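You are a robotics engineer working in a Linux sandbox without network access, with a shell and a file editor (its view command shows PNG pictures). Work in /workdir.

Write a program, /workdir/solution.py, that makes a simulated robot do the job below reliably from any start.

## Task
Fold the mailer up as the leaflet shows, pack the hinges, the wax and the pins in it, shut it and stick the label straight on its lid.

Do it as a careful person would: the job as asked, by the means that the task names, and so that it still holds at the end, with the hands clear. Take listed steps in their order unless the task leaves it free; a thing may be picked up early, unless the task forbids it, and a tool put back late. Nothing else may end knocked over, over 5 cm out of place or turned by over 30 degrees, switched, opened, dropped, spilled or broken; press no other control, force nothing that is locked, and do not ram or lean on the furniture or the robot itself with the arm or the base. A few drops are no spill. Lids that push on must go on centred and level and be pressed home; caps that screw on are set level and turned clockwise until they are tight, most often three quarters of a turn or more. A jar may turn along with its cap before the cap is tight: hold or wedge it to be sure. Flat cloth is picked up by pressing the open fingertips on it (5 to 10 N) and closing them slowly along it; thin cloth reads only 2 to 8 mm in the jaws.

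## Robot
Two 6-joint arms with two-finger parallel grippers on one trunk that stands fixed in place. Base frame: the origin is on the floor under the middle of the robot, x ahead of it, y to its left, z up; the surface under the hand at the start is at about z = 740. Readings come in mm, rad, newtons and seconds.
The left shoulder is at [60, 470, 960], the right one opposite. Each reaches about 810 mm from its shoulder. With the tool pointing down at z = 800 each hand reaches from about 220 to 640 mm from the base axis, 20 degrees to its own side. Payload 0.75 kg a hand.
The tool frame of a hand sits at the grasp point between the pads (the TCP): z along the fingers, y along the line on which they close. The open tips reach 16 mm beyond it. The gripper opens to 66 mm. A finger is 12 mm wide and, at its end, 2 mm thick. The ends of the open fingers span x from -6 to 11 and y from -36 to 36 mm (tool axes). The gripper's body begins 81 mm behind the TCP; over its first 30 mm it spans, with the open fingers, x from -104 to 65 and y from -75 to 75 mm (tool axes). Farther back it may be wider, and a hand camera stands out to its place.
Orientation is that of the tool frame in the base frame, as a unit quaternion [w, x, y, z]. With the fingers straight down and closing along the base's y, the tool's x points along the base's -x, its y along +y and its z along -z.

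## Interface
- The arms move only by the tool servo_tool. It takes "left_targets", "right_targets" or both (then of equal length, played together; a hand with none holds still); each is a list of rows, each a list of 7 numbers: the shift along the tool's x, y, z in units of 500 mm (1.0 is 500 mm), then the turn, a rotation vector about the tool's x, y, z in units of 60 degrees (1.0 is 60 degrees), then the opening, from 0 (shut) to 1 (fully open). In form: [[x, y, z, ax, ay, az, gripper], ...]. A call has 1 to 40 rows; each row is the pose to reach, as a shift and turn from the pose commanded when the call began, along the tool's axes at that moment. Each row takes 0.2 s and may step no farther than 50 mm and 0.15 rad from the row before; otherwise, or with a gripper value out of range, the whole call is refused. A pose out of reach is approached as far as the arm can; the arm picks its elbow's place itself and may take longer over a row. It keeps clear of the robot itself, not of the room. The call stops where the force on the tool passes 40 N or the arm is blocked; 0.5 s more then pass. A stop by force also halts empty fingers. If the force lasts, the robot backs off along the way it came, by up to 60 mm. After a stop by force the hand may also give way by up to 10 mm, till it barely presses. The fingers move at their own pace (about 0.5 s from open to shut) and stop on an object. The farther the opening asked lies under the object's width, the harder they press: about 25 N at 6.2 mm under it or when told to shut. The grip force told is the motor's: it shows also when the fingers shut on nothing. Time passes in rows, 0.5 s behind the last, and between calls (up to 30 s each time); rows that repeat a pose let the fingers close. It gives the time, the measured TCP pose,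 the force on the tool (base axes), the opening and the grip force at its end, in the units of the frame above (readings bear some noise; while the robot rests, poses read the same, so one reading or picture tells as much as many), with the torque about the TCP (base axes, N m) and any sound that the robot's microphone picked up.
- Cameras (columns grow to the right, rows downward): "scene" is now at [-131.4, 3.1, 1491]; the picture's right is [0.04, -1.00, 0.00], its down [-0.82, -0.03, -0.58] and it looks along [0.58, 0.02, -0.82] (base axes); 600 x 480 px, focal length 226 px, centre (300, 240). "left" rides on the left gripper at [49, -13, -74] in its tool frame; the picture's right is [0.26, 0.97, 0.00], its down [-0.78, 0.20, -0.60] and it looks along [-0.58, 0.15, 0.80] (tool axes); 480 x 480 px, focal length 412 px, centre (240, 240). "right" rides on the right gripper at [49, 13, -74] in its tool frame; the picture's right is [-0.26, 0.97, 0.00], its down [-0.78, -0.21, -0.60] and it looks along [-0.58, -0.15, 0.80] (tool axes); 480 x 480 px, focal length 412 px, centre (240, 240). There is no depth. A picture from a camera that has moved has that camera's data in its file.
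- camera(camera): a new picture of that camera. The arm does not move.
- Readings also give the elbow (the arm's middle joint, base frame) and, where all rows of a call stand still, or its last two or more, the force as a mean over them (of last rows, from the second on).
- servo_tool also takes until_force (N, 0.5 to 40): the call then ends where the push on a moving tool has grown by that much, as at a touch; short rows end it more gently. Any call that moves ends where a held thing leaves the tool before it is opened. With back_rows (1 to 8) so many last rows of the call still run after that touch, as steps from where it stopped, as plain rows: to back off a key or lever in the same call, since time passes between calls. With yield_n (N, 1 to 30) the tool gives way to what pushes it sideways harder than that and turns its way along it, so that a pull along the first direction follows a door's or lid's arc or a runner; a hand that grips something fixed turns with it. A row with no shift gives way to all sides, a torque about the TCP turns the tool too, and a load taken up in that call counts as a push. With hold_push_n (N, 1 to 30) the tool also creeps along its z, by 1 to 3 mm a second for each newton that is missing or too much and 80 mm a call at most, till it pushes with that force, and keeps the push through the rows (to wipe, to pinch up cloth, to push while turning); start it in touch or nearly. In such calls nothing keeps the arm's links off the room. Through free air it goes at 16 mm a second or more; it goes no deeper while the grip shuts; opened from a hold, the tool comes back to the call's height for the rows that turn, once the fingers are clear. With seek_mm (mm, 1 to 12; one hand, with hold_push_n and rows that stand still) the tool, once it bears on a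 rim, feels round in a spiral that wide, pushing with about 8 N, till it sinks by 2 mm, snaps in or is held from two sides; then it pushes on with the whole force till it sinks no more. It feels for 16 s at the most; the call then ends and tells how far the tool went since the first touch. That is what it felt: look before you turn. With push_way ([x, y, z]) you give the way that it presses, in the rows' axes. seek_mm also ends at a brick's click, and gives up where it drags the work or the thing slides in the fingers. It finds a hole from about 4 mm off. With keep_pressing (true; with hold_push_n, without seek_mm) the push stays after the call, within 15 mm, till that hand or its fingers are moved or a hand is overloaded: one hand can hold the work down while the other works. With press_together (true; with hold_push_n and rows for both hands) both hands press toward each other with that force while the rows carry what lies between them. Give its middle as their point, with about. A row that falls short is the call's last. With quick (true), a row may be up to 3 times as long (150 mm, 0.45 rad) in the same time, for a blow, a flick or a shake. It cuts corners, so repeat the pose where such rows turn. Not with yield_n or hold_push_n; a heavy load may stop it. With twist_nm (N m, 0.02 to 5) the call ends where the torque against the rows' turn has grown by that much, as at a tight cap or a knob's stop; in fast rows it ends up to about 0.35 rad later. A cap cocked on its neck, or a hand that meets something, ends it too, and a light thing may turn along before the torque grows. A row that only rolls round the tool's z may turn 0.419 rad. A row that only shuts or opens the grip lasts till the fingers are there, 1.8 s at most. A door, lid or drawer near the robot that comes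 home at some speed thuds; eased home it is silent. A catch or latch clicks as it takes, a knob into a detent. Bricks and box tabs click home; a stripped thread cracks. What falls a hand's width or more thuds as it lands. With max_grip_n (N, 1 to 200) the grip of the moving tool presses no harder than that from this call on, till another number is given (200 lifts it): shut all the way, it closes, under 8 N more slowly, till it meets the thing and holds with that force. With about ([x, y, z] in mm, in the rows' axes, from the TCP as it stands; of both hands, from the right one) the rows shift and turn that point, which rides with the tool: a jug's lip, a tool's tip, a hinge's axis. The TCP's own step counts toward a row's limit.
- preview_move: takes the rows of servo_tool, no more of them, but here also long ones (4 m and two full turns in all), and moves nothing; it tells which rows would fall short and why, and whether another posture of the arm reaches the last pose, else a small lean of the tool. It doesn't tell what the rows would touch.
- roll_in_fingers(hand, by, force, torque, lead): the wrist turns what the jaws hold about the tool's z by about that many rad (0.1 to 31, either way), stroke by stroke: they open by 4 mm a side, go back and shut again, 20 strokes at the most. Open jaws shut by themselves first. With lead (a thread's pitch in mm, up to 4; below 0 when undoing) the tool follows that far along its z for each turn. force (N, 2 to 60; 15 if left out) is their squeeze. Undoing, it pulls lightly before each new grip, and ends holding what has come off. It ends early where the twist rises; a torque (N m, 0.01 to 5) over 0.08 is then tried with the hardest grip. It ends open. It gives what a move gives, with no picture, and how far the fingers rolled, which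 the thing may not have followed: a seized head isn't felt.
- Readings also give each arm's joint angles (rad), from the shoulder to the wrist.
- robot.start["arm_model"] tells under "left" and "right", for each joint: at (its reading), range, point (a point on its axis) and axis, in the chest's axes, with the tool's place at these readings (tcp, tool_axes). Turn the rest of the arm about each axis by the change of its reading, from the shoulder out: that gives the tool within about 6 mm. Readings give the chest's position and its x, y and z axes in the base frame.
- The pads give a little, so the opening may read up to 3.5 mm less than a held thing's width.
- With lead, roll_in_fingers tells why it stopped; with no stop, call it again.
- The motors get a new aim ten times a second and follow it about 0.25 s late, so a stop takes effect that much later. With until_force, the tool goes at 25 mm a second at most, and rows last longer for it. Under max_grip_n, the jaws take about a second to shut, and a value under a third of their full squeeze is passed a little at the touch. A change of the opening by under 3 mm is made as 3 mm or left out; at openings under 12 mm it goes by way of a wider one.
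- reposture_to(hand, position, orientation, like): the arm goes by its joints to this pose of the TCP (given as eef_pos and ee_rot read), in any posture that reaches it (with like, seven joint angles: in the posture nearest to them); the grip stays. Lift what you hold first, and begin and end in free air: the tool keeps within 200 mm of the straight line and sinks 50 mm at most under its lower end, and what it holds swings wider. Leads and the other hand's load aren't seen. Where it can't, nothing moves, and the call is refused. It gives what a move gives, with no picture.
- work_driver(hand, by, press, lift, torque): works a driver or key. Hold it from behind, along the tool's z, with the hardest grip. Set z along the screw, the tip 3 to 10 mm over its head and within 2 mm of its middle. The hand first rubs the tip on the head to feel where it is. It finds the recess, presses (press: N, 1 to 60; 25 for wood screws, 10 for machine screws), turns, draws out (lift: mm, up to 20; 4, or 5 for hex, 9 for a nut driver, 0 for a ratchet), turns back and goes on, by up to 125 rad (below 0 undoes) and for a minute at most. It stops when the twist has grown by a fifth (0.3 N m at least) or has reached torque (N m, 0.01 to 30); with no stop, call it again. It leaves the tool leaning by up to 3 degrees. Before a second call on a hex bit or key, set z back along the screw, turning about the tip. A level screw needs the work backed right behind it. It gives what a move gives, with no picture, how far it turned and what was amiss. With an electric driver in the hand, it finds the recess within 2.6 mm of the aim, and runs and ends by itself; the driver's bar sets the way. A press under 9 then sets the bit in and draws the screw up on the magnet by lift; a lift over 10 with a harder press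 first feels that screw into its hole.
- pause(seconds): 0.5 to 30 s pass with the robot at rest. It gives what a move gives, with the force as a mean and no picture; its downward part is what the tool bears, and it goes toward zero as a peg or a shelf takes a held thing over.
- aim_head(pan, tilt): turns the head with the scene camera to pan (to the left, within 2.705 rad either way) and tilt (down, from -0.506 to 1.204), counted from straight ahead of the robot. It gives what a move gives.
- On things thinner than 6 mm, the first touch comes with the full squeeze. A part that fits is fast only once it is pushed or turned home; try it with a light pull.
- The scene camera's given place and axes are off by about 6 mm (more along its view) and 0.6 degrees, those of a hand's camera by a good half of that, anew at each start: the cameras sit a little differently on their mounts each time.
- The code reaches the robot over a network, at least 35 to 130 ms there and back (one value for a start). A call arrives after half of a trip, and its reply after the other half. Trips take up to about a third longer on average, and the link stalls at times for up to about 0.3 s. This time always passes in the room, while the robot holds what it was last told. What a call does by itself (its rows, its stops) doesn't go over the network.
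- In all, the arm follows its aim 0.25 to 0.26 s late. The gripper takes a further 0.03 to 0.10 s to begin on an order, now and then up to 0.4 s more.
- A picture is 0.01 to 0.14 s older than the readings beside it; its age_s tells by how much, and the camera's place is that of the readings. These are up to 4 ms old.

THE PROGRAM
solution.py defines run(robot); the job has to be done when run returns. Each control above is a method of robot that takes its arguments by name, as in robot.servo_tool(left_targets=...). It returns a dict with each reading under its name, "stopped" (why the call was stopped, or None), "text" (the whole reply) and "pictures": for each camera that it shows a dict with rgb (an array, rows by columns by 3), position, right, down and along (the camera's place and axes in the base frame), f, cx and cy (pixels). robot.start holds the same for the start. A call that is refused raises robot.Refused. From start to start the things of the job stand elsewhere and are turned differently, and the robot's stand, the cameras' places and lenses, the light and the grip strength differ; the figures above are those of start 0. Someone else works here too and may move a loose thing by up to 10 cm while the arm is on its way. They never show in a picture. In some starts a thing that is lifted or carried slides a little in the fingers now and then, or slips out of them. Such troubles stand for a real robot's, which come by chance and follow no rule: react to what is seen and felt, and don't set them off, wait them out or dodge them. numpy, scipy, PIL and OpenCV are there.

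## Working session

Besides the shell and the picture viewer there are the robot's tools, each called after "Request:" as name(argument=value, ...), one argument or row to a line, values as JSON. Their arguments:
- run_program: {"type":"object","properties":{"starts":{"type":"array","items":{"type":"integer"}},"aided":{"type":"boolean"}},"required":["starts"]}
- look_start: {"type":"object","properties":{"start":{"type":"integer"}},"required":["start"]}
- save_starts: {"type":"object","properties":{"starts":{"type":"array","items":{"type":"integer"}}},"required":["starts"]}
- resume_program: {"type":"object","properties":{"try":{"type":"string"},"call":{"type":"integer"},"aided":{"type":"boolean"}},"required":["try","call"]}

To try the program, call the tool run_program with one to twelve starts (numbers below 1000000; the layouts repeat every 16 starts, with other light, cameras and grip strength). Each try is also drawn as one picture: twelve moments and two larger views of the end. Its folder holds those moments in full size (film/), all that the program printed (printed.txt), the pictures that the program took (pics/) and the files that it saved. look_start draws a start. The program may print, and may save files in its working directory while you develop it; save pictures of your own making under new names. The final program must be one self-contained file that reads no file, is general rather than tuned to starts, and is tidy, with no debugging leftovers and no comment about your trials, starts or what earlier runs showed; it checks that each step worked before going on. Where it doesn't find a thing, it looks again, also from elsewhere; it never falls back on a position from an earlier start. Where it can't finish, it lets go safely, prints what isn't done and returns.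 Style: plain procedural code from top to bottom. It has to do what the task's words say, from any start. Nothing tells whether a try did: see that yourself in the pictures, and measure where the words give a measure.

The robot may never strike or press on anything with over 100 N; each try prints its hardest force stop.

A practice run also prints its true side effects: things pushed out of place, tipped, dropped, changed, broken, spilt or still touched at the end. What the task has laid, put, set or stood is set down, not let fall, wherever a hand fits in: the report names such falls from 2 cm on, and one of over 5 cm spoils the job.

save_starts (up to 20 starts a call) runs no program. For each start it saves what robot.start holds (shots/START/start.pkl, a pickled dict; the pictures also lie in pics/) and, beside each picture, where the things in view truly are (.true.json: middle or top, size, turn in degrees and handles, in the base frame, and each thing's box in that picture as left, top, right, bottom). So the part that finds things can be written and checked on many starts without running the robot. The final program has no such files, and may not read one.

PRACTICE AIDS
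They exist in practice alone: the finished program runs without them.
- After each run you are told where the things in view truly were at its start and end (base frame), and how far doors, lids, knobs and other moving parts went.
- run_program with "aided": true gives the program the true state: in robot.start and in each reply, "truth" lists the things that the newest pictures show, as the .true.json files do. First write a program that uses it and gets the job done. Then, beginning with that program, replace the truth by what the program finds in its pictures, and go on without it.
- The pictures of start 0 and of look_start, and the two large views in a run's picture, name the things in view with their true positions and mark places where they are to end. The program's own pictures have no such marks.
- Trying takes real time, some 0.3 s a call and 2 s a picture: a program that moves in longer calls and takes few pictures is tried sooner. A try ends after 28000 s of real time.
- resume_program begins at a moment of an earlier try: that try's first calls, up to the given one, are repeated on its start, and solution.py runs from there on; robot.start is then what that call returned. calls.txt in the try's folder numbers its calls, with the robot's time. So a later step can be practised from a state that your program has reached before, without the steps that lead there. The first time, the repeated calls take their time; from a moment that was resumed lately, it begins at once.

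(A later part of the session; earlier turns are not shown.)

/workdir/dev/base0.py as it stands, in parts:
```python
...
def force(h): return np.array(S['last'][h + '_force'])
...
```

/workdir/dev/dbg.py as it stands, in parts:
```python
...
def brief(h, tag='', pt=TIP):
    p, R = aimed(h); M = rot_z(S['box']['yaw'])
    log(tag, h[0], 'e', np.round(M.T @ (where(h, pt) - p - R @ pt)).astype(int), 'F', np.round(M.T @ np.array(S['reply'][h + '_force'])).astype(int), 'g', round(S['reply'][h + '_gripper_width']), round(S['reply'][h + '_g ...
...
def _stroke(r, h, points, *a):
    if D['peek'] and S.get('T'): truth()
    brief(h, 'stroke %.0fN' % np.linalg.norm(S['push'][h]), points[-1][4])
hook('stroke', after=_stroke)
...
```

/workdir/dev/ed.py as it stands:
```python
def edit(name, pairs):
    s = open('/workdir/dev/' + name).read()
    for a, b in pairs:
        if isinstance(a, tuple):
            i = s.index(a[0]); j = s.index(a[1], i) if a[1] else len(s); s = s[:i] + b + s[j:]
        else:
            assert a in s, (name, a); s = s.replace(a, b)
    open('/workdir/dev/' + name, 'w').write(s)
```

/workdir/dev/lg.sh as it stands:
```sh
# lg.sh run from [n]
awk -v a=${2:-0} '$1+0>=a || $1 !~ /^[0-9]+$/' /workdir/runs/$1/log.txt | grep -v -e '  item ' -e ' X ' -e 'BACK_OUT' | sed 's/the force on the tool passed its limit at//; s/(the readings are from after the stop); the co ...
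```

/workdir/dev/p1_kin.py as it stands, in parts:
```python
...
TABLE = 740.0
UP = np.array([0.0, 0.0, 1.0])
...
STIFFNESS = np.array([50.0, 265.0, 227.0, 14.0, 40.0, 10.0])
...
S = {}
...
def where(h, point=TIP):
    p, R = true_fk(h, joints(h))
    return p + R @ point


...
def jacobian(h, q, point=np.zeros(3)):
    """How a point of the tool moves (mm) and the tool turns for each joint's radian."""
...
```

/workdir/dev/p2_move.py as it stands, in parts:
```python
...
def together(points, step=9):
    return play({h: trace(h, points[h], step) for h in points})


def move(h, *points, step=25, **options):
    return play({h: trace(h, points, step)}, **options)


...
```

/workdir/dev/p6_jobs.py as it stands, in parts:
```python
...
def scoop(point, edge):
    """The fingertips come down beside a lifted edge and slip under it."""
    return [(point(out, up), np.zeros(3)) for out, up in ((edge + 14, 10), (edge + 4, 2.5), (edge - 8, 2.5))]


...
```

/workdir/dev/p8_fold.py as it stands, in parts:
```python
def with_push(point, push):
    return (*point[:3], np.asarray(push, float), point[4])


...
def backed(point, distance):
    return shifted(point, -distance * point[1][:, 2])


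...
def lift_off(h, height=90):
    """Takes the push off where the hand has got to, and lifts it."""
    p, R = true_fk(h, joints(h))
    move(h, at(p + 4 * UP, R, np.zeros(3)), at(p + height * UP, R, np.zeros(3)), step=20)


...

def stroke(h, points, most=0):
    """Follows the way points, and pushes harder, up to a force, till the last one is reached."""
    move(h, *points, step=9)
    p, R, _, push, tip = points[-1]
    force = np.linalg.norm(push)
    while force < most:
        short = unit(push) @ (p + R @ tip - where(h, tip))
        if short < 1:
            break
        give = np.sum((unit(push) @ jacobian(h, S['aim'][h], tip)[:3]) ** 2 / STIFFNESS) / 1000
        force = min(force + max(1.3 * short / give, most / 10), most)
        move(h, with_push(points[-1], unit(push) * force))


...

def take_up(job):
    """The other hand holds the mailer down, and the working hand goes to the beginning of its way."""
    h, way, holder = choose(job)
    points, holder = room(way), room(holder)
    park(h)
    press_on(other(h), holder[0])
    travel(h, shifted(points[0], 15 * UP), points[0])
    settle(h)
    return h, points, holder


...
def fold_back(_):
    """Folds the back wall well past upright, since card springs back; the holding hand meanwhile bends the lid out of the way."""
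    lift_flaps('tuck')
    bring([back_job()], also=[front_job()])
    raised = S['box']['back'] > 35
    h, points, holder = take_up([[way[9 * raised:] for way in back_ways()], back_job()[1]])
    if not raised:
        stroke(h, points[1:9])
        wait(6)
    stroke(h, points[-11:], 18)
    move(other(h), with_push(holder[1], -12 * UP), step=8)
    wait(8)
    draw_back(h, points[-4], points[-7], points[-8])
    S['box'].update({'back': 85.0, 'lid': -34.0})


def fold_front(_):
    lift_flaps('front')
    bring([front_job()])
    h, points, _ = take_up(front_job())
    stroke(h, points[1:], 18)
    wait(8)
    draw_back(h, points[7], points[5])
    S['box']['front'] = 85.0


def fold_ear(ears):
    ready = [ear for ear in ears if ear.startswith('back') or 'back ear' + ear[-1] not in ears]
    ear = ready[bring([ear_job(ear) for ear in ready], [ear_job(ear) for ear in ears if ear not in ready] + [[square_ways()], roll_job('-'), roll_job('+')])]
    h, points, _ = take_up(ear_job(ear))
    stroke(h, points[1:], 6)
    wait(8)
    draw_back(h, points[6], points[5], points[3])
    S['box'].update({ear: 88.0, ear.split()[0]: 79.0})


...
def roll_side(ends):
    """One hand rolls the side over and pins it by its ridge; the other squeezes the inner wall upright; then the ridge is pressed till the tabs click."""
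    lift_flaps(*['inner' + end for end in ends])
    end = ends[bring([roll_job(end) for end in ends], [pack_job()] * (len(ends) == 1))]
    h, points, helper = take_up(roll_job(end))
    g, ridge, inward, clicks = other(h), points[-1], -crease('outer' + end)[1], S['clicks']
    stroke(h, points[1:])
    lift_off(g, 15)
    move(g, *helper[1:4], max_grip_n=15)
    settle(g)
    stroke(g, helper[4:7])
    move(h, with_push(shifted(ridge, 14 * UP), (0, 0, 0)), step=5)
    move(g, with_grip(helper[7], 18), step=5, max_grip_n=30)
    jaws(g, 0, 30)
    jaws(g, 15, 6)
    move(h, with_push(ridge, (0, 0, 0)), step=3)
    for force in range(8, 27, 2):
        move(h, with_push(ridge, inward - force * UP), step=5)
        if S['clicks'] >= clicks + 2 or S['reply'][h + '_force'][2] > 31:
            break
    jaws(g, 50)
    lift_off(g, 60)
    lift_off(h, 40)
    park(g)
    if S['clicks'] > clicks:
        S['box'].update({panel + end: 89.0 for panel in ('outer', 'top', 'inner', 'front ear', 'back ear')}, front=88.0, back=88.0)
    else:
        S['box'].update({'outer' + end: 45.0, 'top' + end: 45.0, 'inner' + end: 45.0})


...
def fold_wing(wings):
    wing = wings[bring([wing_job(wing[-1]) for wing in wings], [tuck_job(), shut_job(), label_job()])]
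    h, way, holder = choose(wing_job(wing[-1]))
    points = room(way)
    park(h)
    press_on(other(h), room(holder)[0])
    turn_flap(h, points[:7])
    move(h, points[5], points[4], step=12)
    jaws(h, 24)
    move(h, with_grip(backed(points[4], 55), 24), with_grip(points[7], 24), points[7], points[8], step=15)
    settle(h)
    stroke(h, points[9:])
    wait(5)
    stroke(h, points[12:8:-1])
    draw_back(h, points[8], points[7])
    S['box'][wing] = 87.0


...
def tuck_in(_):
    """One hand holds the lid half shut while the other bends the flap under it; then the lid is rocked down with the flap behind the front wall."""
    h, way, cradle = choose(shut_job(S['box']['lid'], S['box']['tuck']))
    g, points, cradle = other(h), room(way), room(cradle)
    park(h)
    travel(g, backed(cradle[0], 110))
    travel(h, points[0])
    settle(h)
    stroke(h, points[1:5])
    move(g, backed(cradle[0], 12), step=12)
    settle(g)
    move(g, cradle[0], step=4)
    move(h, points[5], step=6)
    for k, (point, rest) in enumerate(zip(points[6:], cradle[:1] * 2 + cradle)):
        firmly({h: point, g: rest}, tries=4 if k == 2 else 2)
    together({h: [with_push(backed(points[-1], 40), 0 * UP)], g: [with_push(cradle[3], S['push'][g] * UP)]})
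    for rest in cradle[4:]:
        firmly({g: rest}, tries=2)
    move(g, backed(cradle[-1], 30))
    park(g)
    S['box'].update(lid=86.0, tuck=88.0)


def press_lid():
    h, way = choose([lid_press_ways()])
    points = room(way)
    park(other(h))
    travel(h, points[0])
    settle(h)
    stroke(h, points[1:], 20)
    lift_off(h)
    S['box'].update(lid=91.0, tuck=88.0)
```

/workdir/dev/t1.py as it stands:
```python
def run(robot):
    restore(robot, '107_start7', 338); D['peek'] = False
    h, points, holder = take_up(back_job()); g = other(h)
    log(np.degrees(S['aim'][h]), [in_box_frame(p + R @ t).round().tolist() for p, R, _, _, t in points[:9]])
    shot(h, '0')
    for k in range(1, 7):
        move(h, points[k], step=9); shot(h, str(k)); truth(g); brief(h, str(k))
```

View /workdir/m.png

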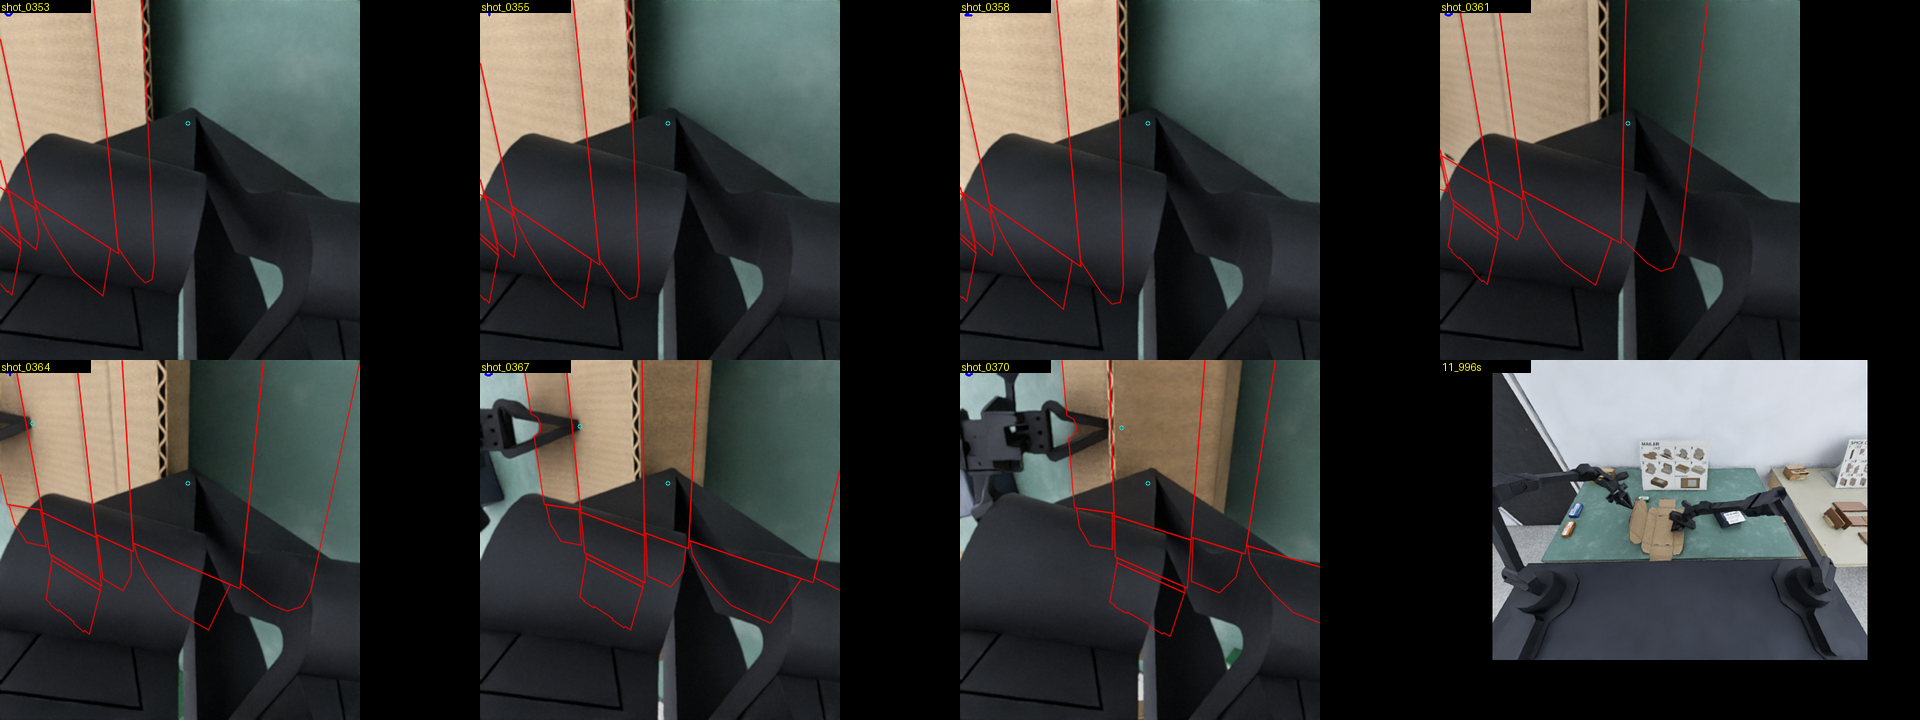

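```bash
cd /workdir/dev; cat > e1.py <<'EOF'
from ed import edit
edit('p8_fold.py', [(("def stroke(", "def take_up("), '''def follow(ways, most):
    """Takes hands through their way points against springy loads: what a hand falls short, it makes up by pushing, up to a force."""
    extra, stages = {h: np.zeros(3) for h in ways}, list(zip(*ways.values()))
    for k, goals in enumerate(stages):
        for _ in range(5 if k == len(stages) - 1 else 2):
            together({h: [with_push(goal, goal[3] + extra[h])] for h, goal in zip(ways, goals)})
            worst = 0
            for h, (p, R, _, _, tip) in zip(ways, goals):
                short, J = p + R @ tip - where(h, tip), jacobian(h, S['aim'][h], tip)[:3]
                short[2] *= short[2] > 0 or where(h, tip)[2] > TABLE + 10
                short -= np.clip(short, -1.2, 1.2)
                push = extra[h] + 800 * np.linalg.solve(J / STIFFNESS @ J.T, short)
                extra[h], worst = push * most / max(np.linalg.norm(push), most), max(worst, np.linalg.norm(short))
            if worst < (1.5 if k == len(stages) - 1 else 4):
                break


def stroke(h, points, most=5):
    follow({h: points}, most)


'''),
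("    stroke(h, points[-11:], 18)\n", "    move(h, *points[-11:-6], step=12)\n    stroke(h, points[-6:], 10)\n"),
("stroke(h, points[1:], 18)\n", "stroke(h, points[1:], 10)\n"),
("stroke(h, points[1:], 6)\n", "stroke(h, points[1:], 4)\n"),
("    stroke(h, points[1:])\n    lift_off(g, 15)", "    stroke(h, points[1:-1])\n    move(h, ridge, step=9)\n    lift_off(g, 15)"),
("    stroke(g, helper[4:7])\n", "    for point in helper[4:7]:\n        move(g, point, step=9)\n"),
("    stroke(h, points[12:8:-1])\n", "    move(h, *points[12:8:-1], step=6)\n"),
(("    for k, (point, rest) in enumerate(zip(points[6:]", "    move(g, backed(cradle[-1], 30))"), '''    follow({h: points[6:9], g: cradle[:1] * 3}, 14)
    follow({h: [with_push(point, S['push'][h]) for point in points[9:]], g: [with_push(point, S['push'][g]) for point in cradle[1:4]]}, 10)
    together({h: [with_push(backed(points[-1], 40), 0 * UP)], g: [with_push(cradle[3], S['push'][g] * UP)]})
    stroke(g, [with_push(point, S['push'][g]) for point in cradle[4:]], 10)
'''),
("stroke(h, points[1:], 20)\n", "stroke(h, points[1:], 12)\n"),
])
edit('p6_jobs.py', [("    return [(point(out, up), np.zeros(3)) for out, up in ((edge + 14, 10), (edge + 4, 2.5), (edge - 8, 2.5))]",
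"    return [(point(out, up), point(-force, 0) - point(0, 0)) for out, up, force in ((edge + 14, 10, 0), (edge + 4, 2.5, 0), (edge - 8, 2.5, 1))]")])
edit('dbg.py', [("    brief(h, 'stroke %.0fN'", "    brief(h, 'stroke %.0fN'")])
EOF
python e1.py; : > t1.py; cd ..; for s in 2 4 9; do echo == $s; sh dev/lg.sh 107_start$s 90 120 140 | grep -v -e route -e 'item?' -e ' by ' -e ' end ' -e grip -e shift; done | cut -c1-140
```

```text
== 2
 98 seen l [-9.3 -3.2 -0.6] [0.9, 0.9] (393 126 -75) 
 100 slide ('left', 1, 4) 11/12 [395. -30. 0.]
 111 seen l [-9.9 -2.5 -0.9] [0.9, 0.8] (382 -39 -3) 
 111 CALIBRATE right t=200
 146 cal 0.45 [0, 0, 0, 0, 14, 0] [ 0.1 0.3 -0. 0.6 -0.4 -3.1] [-2.2 -1.3 -0.4] [-3.3 -2.3 3.7]
 149 label [ 490.3 -282.4 -55. ] (array([-2.7, 1.6]), np.float64(0.1)) 8
 153 seen r [-3.6 0.6 0. ] [0.9, 0.8] (382 -39 -3) 
 153 PINCH_UP ['tuck', 'front', 'inner-', 'inner+'] t=288
 167 seen r [-4.3 0.2 0.7] [0.8, 1.0] (382 -39 -4) front:20 
 167 PINCH_UP ['tuck', 'inner-', 'inner+'] t=316
 186 seen r [-3.2 0.4 0.5] [0.9, 0.9] (383 -43 -4) front:20 tuck:21 
 186 PINCH_UP ['inner-', 'inner+'] t=357
 189 slide ('left', 1, 3) 6/6 [425. -30. 37.5]
 200 seen l [-6.8 0.2 -0.7] [0.9, 0.9] (393 -41 33) front:20 tuck:17 
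 203 slide ('right', 0, 0) 3/3 [425. -30. 37.5]
 215 seen r [-3.9 1.4 0.5] [0.9, 0.9] (437 -34 37) front:20 tuck:17 
 229 seen r [-4.2 1.7 0. ] [1.0, 0.8] (438 -31 38) front:20 tuck:17 i-:16 
 229 PINCH_UP ['inner+'] t=452
 232 slide ('right', 1, 2) 7/15 [440. 45. 90.]
 244 seen r [-4.5 0.7 -0.3] [0.9, 0.9] (460 37 88) front:19 tuck:17 i-:15 
 246 slide ('left', 1, 0) 9/9 [440. 90. 150.]
 257 seen l [-6.8 -0.7 -0.4] [1.0, 0.8] (405 64 137) front:19 tuck:17 i-:15 
 260 slide ('right', 1, 4) 3/3 [440. 90. 150.]
 271 seen r [-5.5 -0.4 -0.2] [1.0, 0.9] (453 89 151) front:19 tuck:17 i-:15 
 281 REFUSED 1.0106060606060607 is not a number from 0 to 1
 288 seen l [-7.2 -0.9 0. ] [0.9, 0.9] (456 85 150) front:19 tuck:17 i-?15 i+:18 
 288 FOLD_BACK ['back'] t=606
 291 slide ('left', -1, 2) 18/21 [410. 75. 22.5]
 297 ! row 6 (left hand): 45 N []
 307 seen l [-7.2 -1.7 -0.1] [0.9, 0.9] (458 85 150) front:19 tuck:17 i-:15 i+:16 
 310 slide ('left', -1, 1) 13/21 [410. 75. 60.]
 318 seen l [-7.4 -1.1 -0.8] [0.9, 0.9] (448 47 83) front:18 tuck:17 i-?15 i+:16 
 320 slide ('left', -1, 1) 4/11 [410. 75. 52.5]
 332 seen l [-6.8 -1.7 -0.2] [0.8, 0.9] (428 70 57) front:8 tuck:17 i-:15 i+:16 
 334 slide ('left', -1, 4) 8/8 [380. 75. 0.]
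 345 seen l [-7.5 -1.6 0.1] [0.9, 0.9] (490 67 35) front:9 tuck:17 i-:15 i+:16 
 348 slide ('left', -1, 3) 7/7 [380. 75. 0.]
 359 seen l [-7. -0.2 -0.1] [0.9, 0.8] (396 80 6) front:9 tuck:17 i-:15 i+:16 
 377 stroke 1N l e [ 0 2 -1] F [-4 5 1] g 0 18 (396 79 6) front:9 back:77 lid:34 tuck:27 i-?15 i+?16
 382 stroke 13N l e [ 0 -3 2] F [-3 11 20] g 0 17 (397 79 6) front:9 back:146 lid:-32 tuck:17 be-:-24 i-?15 be+:-24 i+?16
 393 seen l [-6.1 -1.6 -0.7] [0.8, 0.8] (396 78 6) front:9 back:84 lid:-30 tuck:17 be-:-17 i-:15 be+:-17 i+:16 
 393 FOLD_FRONT ['front'] t=891
 393 PINCH_UP ['front'] t=891
 396 slide ('left', 0, 0) 4/18 [440. 90. 0.]
 408 seen l [-6.8 -1. -0.3] [0.8, 0.9] (454 101 6) front:9 back:79 lid:-30 tuck:17 be-:-17 i-:15 be+:-17 i+?16 
 410 slide ('left', -1, 0) 14/15 [455. 150. -97.5]
 419 UNSEEN l [ -9. -53. 27.5] [] (460 163 -101) front:9 back:74 lid:-30 tuck:17 be-:-17 i-:13 be+:-17 i+:16 
 426 seen l [-7.3 -1.5 0.1] [0.9, 0.8] (460 163 -101) front:9 back:74 lid:-30 tuck:17 be-:-17 i-:13 be+:-17 i+:16 
 439 seen l [-6.6 -1.5 -0.2] [0.8, 0.8] (461 163 -101) front:26 back:74 lid:-30 tuck:17 be-:-17 i-:13 be+:-17 i+:16 
 441 slide ('left', 0, 0) 11/11 [ 440. 0. -105.]
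 453 seen l [-7.2 -1.7 -0.2] [0.8, 0.9] (453 0 -95) front:26 back:74 lid:-31 tuck:17 be-:-17 i-:14 be+:-17 i+?16 
 456 slide ('right', -1, 1) 2/2 [ 440. 0. -105.]
 464 seen r [-3.2 1.5 0.1] [0.8, 0.8] (422 16 -105) front:26 back:74 lid:-31 tuck:17 be-?-17 i-?14 be+:-17 i+:16 
 467 slide ('left', 0, 0) 2/2 [ 440. 0. -105.]
 479 seen l [-7. -0.6 -0.5] [0.8, 0.9] (447 -3 -105) front:26 back:74 lid:-31 tuck:17 be-:-17 i-:14 be+?-17 i+?16 
 493 stroke 16N l e [11 -5 -4] F [ 1 -4 3] g 0 8 (489 -32 -117) front:27 back:74 lid:-30 tuck?17 be-?-17 i-?14 be+:-17 i+:16
 502 seen r [-5.8 0.4 -0.2] [0.7, 0.9] (482 -27 -117) front:23 back:74 lid:-30 tuck:17 be-:-17 i-?14 be+:-17 i+:16 
 502 FOLD_FRONT ['front'] t=1152
 505 slide ('right', 1, 0) 3/3 [ 440. 0. -105.]
 514 seen r [-5.1 1.9 -0. ] [0.5, 0.8] (458 -19 -115) front:23 back:75 lid:-31 tuck:17 be-?-17 i-?14 be+:-17 i+:18 
 526 ! row 3 (left hand): 40 N []
 542 seen r [-3.4 1. -0.1] [0.9, 0.8] (498 -55 -123) front:24 back:76 lid:-30 tuck:17 be-:-17 i-:14 be+:-16 i+:18 
 542 FOLD_FRONT ['front'] t=1235
 545 slide ('right', 1, 0) 4/4 [ 440. 0. -105.]
 557 seen r [-3.3 0.8 0.5] [0.8, 0.9] (434 1 -105) front:24 back:77 lid:-30 tuck:17 be-?-17 i-?14 be+:-16 i+:10 
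 559 slide ('left', 0, 0) 2/2 [ 440. 0. -105.]
 571 seen l [-6.7 -1.7 -0.7] [0.8, 0.9] (450 1 -105) front:24 back:77 lid:-30 tuck:17 be-:-17 i-:14 be+?-16 i+?10 
 585 stroke 17N l e [-17 7 -15] F [-2 -1 2] g 0 16 (490 -25 -118) front:23 back:76 lid:-30 tuck?17 be-?-17 i-?14 be+:-16 i+:11
 594 seen r [-4.8 0.9 0.5] [0.8, 0.9] (484 -22 -118) front:25 back:76 lid:-30 tuck:17 be-:-17 i-?14 be+:-16 i+:11 
 594 FOLD_FRONT ['front'] t=1352
 596 slide ('right', 1, 0) 3/3 [ 440. 0. -105.]
== 4
 121 CALIBRATE right t=211
 156 cal 0.49 [0, 0, 12, 0] [-0.4 0. -0.1 0.1 2.2 -0.3] [ 0.9 -0.9 -1.6] [-2.1 0.2 3.7]
 159 label [ 387. -234.2 -113.1] (array([-5. , -2.2]), np.float64(-0.1)) 7
 164 seen l [-3.4 -1.7 -0.6] [0.8, 0.7] (399 -9 -4) 
 164 PINCH_UP ['tuck', 'front', 'inner-', 'inner+'] t=303
 167 slide ('left', 1, 3) 5/5 [440. 0. 30.]
 175 seen l [-2.9 -1.9 -0.2] [0.6, 0.7] (392 1 18) 
 189 seen l [-3.6 -1.1 -0.8] [0.9, 0.6] (395 -2 19) tuck:22 
 189 PINCH_UP ['front', 'inner-', 'inner+'] t=368
 192 slide ('left', -1, 3) 11/18 [350. 45. -60.]
 201 seen l [-3.3 -1.3 -0.8] [0.9, 0.9] (371 27 -52) tuck:18 
 204 slide ('left', -1, 3) 5/8 [350. 30. -90.]
 215 seen l [-2. -1.1 -0.4] [0.8, 0.7] (405 37 -73 t1) tuck:4 
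 230 seen l [-3.8 -2.4 -0.7] [0.9, 0.7] (408 35 -72) tuck:11 i-:18 
 230 PINCH_UP ['tuck', 'front', 'inner+'] t=480
 233 slide ('left', -1, 0) 6/6 [ 350. 30. -112.5]
 244 seen l [-3.1 -2.4 -0.8] [0.7, 0.7] (381 39 -107) tuck?11 i-:14 
 261 seen l [-3.5 -2.1 -0.9] [0.9, 0.7] (385 41 -108) tuck?11 i-:14 i+:18 
 261 PINCH_UP ['tuck', 'front'] t=569
 275 seen l [-3.3 -2.4 -0.1] [0.6, 0.8] (386 40 -109) front:9 tuck:11 i-:14 i+:18 
 275 PINCH_UP ['tuck', 'front'] t=593
 289 seen l [-3.3 -1.5 -0.4] [0.8, 0.8] (388 38 -109) front:25 tuck:11 i-:14 i+:18 
 289 PINCH_UP ['tuck'] t=622
 292 slide ('left', 1, 2) 13/19 [425. -15. -15.]
 303 seen l [-3.8 -1.7 -1.2] [0.7, 0.6] (416 -13 -11) front:24 tuck:11 i-:16 i+:18 
 306 slide ('left', 1, 3) 6/6 [425. -15. 30.]
 317 seen l [-4.4 -2. -1. ] [0.8, 0.8] (411 -16 29) front:24 tuck:9 i-:16 i+:18 
 331 seen l [-3.9 -2.1 -0.2] [0.8, 0.8] (411 -19 28) front:24 tuck:29 i-:16 i+:18 
 331 FOLD_BACK ['back'] t=725
 334 slide ('left', -1, 4) 7/7 [365. 75. 7.5]
 345 seen l [-3.9 -2.1 -0.3] [0.8, 0.8] (421 76 26) front:24 tuck:29 i-:16 i+:18 
 348 slide ('left', -1, 4) 4/4 [365. 75. 7.5]
 357 seen l [-4.5 -2.7 -0.5] [0.8, 0.8] (417 64 21) front:24 tuck:29 i-:16 i+:18 
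 371 stroke 1N l e [ 1 2 -2] F [-4 5 0] g 0 0 (417 63 21) front:24 back:94 lid:10 tuck:34 i-?16 i+?18
 376 stroke 13N l e [-1 -2 1] F [-4 13 20] g 0 0 (417 61 21) front:24 back:146 lid:-34 tuck:30 be-:-24 i-?16 be+:-24 i+?18
 387 seen l [-2.9 -2.1 -0.7] [0.8, 0.7] (417 60 21) front:24 back:84 lid:-30 tuck:23 be-:-17 i-:16 be+:-17 i+?18 
 387 FOLD_FRONT ['front'] t=885
 390 slide ('left', 0, 0) 5/5 [365. 120. 15.]
 402 seen l [-3.3 -2.1 -0.5] [0.7, 0.7] (365 122 16) front:24 back:78 lid:-30 tuck:23 be-:-17 i-:16 be+:-17 i+?18 
 415 stroke 5N r e [-4 3 1] F [-4 -5 6] g 0 0 (360 130 9) front:134 back:78 lid:-30 tuck?23 be-?-17 i-?16 be+:-17 i+:18
 424 seen l [-2.8 -1.9 -0.1] [0.7, 0.7] (360 130 9) front:80 back:78 lid:-30 tuck:23 be-:-17 i-:16 be+:-17 i+:18 
 424 FOLD_EAR ['back ear-', 'front ear-', 'back ear+', 'front ear+'] t=983
 426 slide ('left', None, 0) 16/16 [ 350. 30. -105.]
 442 seen l [-3.1 -2.8 -0.1] [0.8, 0.6] (352 32 -105) front:78 back:78 lid:-30 tuck:23 be-:-17 i-:16 be+:-17 i+?18 
 457 stroke 2N l e [-1 2 2] F [-2 -4 3] g 0 24 (352 32 -105) front:78 back:74 lid:-30 tuck?23 be-:145 i-:16 be+:-17 i+:18
 468 seen l [-2.5 -2. -1.1] [0.7, 0.7] (351 31 -104) front:78 back:74 lid:-30 tuck:23 be-:87 i-:16 be+:-17 i+:18 
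 468 FOLD_EAR ['front ear-', 'back ear+', 'front ear+'] t=1088
 483 stroke 2N l e [ 2 -3 0] F [-2 -5 2] g 0 23 (351 31 -104) front:73 back:74 lid:-30 tuck?23 fe-:149 be-:87 i-:16 be+:-17 i+:18
 494 seen l [-3.1 -2.1 -1.1] [0.8, 0.7] (351 30 -104) front:73 back:74 lid:-30 tuck:23 fe-:88 be-:87 i-:16 be+:-17 i+:18 
 494 FOLD_EAR ['back ear+', 'front ear+'] t=1153
 497 END t=1161 (351 30 -104) front:73 back:74 lid:-30 tuck:23 fe-:88 be-:87 i-:16 be+:-17 i+:18 ('label', array([244.3, 103.2, 75. ]), -9, 
== 9
 110 CALIBRATE right t=180
 147 cal 0.52 [0, 0, 14, 0] [-0.3 0.1 0.1 1.9 0.9 -0.8] [ 0.7 -0.9 -0.1] [-0.6 3.8 -3.4]
 150 label [ 395.1 -207.2 -73.4] (array([-4.9, 2.8]), np.float64(0.6)) 9
 155 seen l [-7. 0.8 0.3] [0.9, 0.9] (417 105 42) 
 155 PINCH_UP ['tuck', 'front', 'inner-', 'inner+'] t=273
 167 seen l [-7.5 0.9 0.3] [0.9, 0.8] (419 104 42) tuck:23 
 167 PINCH_UP ['front', 'inner-', 'inner+'] t=301
 170 slide ('left', -1, 4) 13/18 [320. 105. -52.5]
 181 seen l [-7.1 1.8 -0.3] [0.8, 0.9] (337 34 -33) tuck:23 
 184 slide ('left', -1, 3) 9/9 [275. 60. -90.]
 192 seen l [-6.5 1.1 0.5] [0.9, 0.7] (306 50 -85) tuck:20 
 206 seen l [-6.4 0.9 -0.3] [0.8, 0.9] (308 49 -84) tuck:20 i-:18 
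 206 PINCH_UP ['front', 'inner+'] t=407
 224 seen l [-7. 1.1 0.6] [0.8, 0.9] (309 52 -85) tuck?20 i-:18 i+:16 
 224 PINCH_UP ['front'] t=453
 227 slide ('left', -1, 0) 6/6 [ 380. 105. -120.]
 238 seen l [-6.6 1. -0.3] [0.9, 0.9] (385 109 -122) tuck?20 i-:15 i+:16 
 251 seen l [-6.4 1.8 -0.4] [0.9, 0.9] (389 106 -122) front:7 tuck?20 i-:15 i+:16 
 251 PINCH_UP ['front'] t=517
 264 seen l [-6.3 1.3 0.5] [0.9, 0.9] (392 104 -123) front:23 tuck?20 i-:15 i+:16 
 264 FOLD_BACK ['back'] t=548
 266 slide ('left', 1, 2) 12/15 [365. 105. -37.5]
 277 seen l [-6.2 1.9 0.3] [0.8, 0.8] (350 97 -40) front:22 tuck:20 i-:14 i+:16 
 280 slide ('left', 1, 4) 4/4 [365. 105. -15.]
 291 seen l [-5.7 1.1 -0. ] [0.9, 0.9] (318 105 -29) front:22 tuck:20 i-:15 i+:16 
 294 slide ('left', -1, 3) 2/5 [335. 105. -37.5]
 304 seen l [-6.8 1.6 -0.1] [0.9, 0.8] (345 107 -38) front:22 tuck:19 i-:15 i+?16 
 307 slide ('left', 1, 3) 4/4 [365. 105. -15.]
 318 seen l [-6.2 1.5 0.3] [0.9, 0.8] (355 124 -19) front:22 tuck:18 i-:16 i+:16 
 331 stroke 1N l e [ 0 1 -1] F [-4 1 2] g 0 0 (355 124 -19) front:22 back:75 lid:36 tuck:31 i-?16 i+?16
 336 stroke 13N l e [-3 -1 2] F [-5 9 21] g 0 0 (355 124 -19) front:22 back:146 lid:-33 tuck:21 be-:-26 i-?16 be+:-26 i+?16
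 348 seen l [-6.5 1.1 0.1] [0.8, 0.7] (355 123 -19) front:22 back:85 lid:-32 tuck:21 be-:-20 i-:16 be+?-20 i+?16 
 348 FOLD_FRONT ['front'] t=786
 360 ! row 3 (right hand): 40 N (the readings are from after the stop) (hand on the other arm); the commanded pose is now the measured one [
 376 seen l [-6.4 1.1 -0.4] [0.8, 0.8] (392 166 -20) front:32 back:78 lid:-32 tuck:21 be-:-20 i-:16 be+:-20 i+:16 
 376 FOLD_FRONT ['front'] t=850
 388 stroke 18N r e [33 3 14] F [ -1 -22 25] g 0 20 (417 205 -23) front:34 back:77 lid:-31 tuck?21 be-:-20 i-?16 be+:-20 i+:16
 397 UNSEEN l [-42.4 -80.9 27.6] [] (412 196 -24) front:34 back:77 lid:-31 tuck:21 be-:-20 i-:16 be+:-20 i+:16 
 403 seen l [-6.3 1. -0.2] [0.8, 0.7] (412 196 -24) front:34 back:77 lid:-31 tuck:21 be-:-20 i-:16 be+:-20 i+:16 
 403 FOLD_FRONT ['front'] t=932
 406 slide ('left', -1, 1) 19/19 [ 425. 15. -165.]
 416 UNSEEN l [ 3. 39. -10.] [] (422 84 -131) front:26 back:75 lid:-32 tuck:21 be-:-20 i-:16 be+:-20 i+:16 
 422 seen l [-7.4 0.8 -0.3] [0.8, 0.7] (422 84 -131) front:26 back:75 lid:-32 tuck:21 be-?-20 i-?16 be+:-20 i+:16 
 434 ! row 20 (left hand): 41 N (the readings are from after the stop) (hand on the other arm); the commanded pose is now the measured one [
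 449 seen l [-7.5 1.9 0. ] [0.9, 0.9] (466 50 -140) front:33 back:75 lid:-32 tuck:21 be-:-20 i-:16 be+:-20 i+:16 
 449 FOLD_FRONT ['front'] t=1054
 458 stroke 5N l e [-10 -5 -7] F [-1 -9 4] g 0 19 (488 31 -155) front:72 back:75 lid:-32 tuck?21 be-?-20 i-?16 be+:-20 i+:16
 468 seen l [-7.4 1.2 0.2] [0.8, 0.9] (476 30 -153) front:39 back:75 lid:-32 tuck:21 be-:-20 i-:20 be+:-20 i+:16 
 469 END t=1121 (476 30 -153) front:39 back:75 lid:-32 tuck:21 be-:-20 i-:20 be+:-20 i+:16 ('label', array([176.7, 179.3, 75. ]), 79, 0)
```

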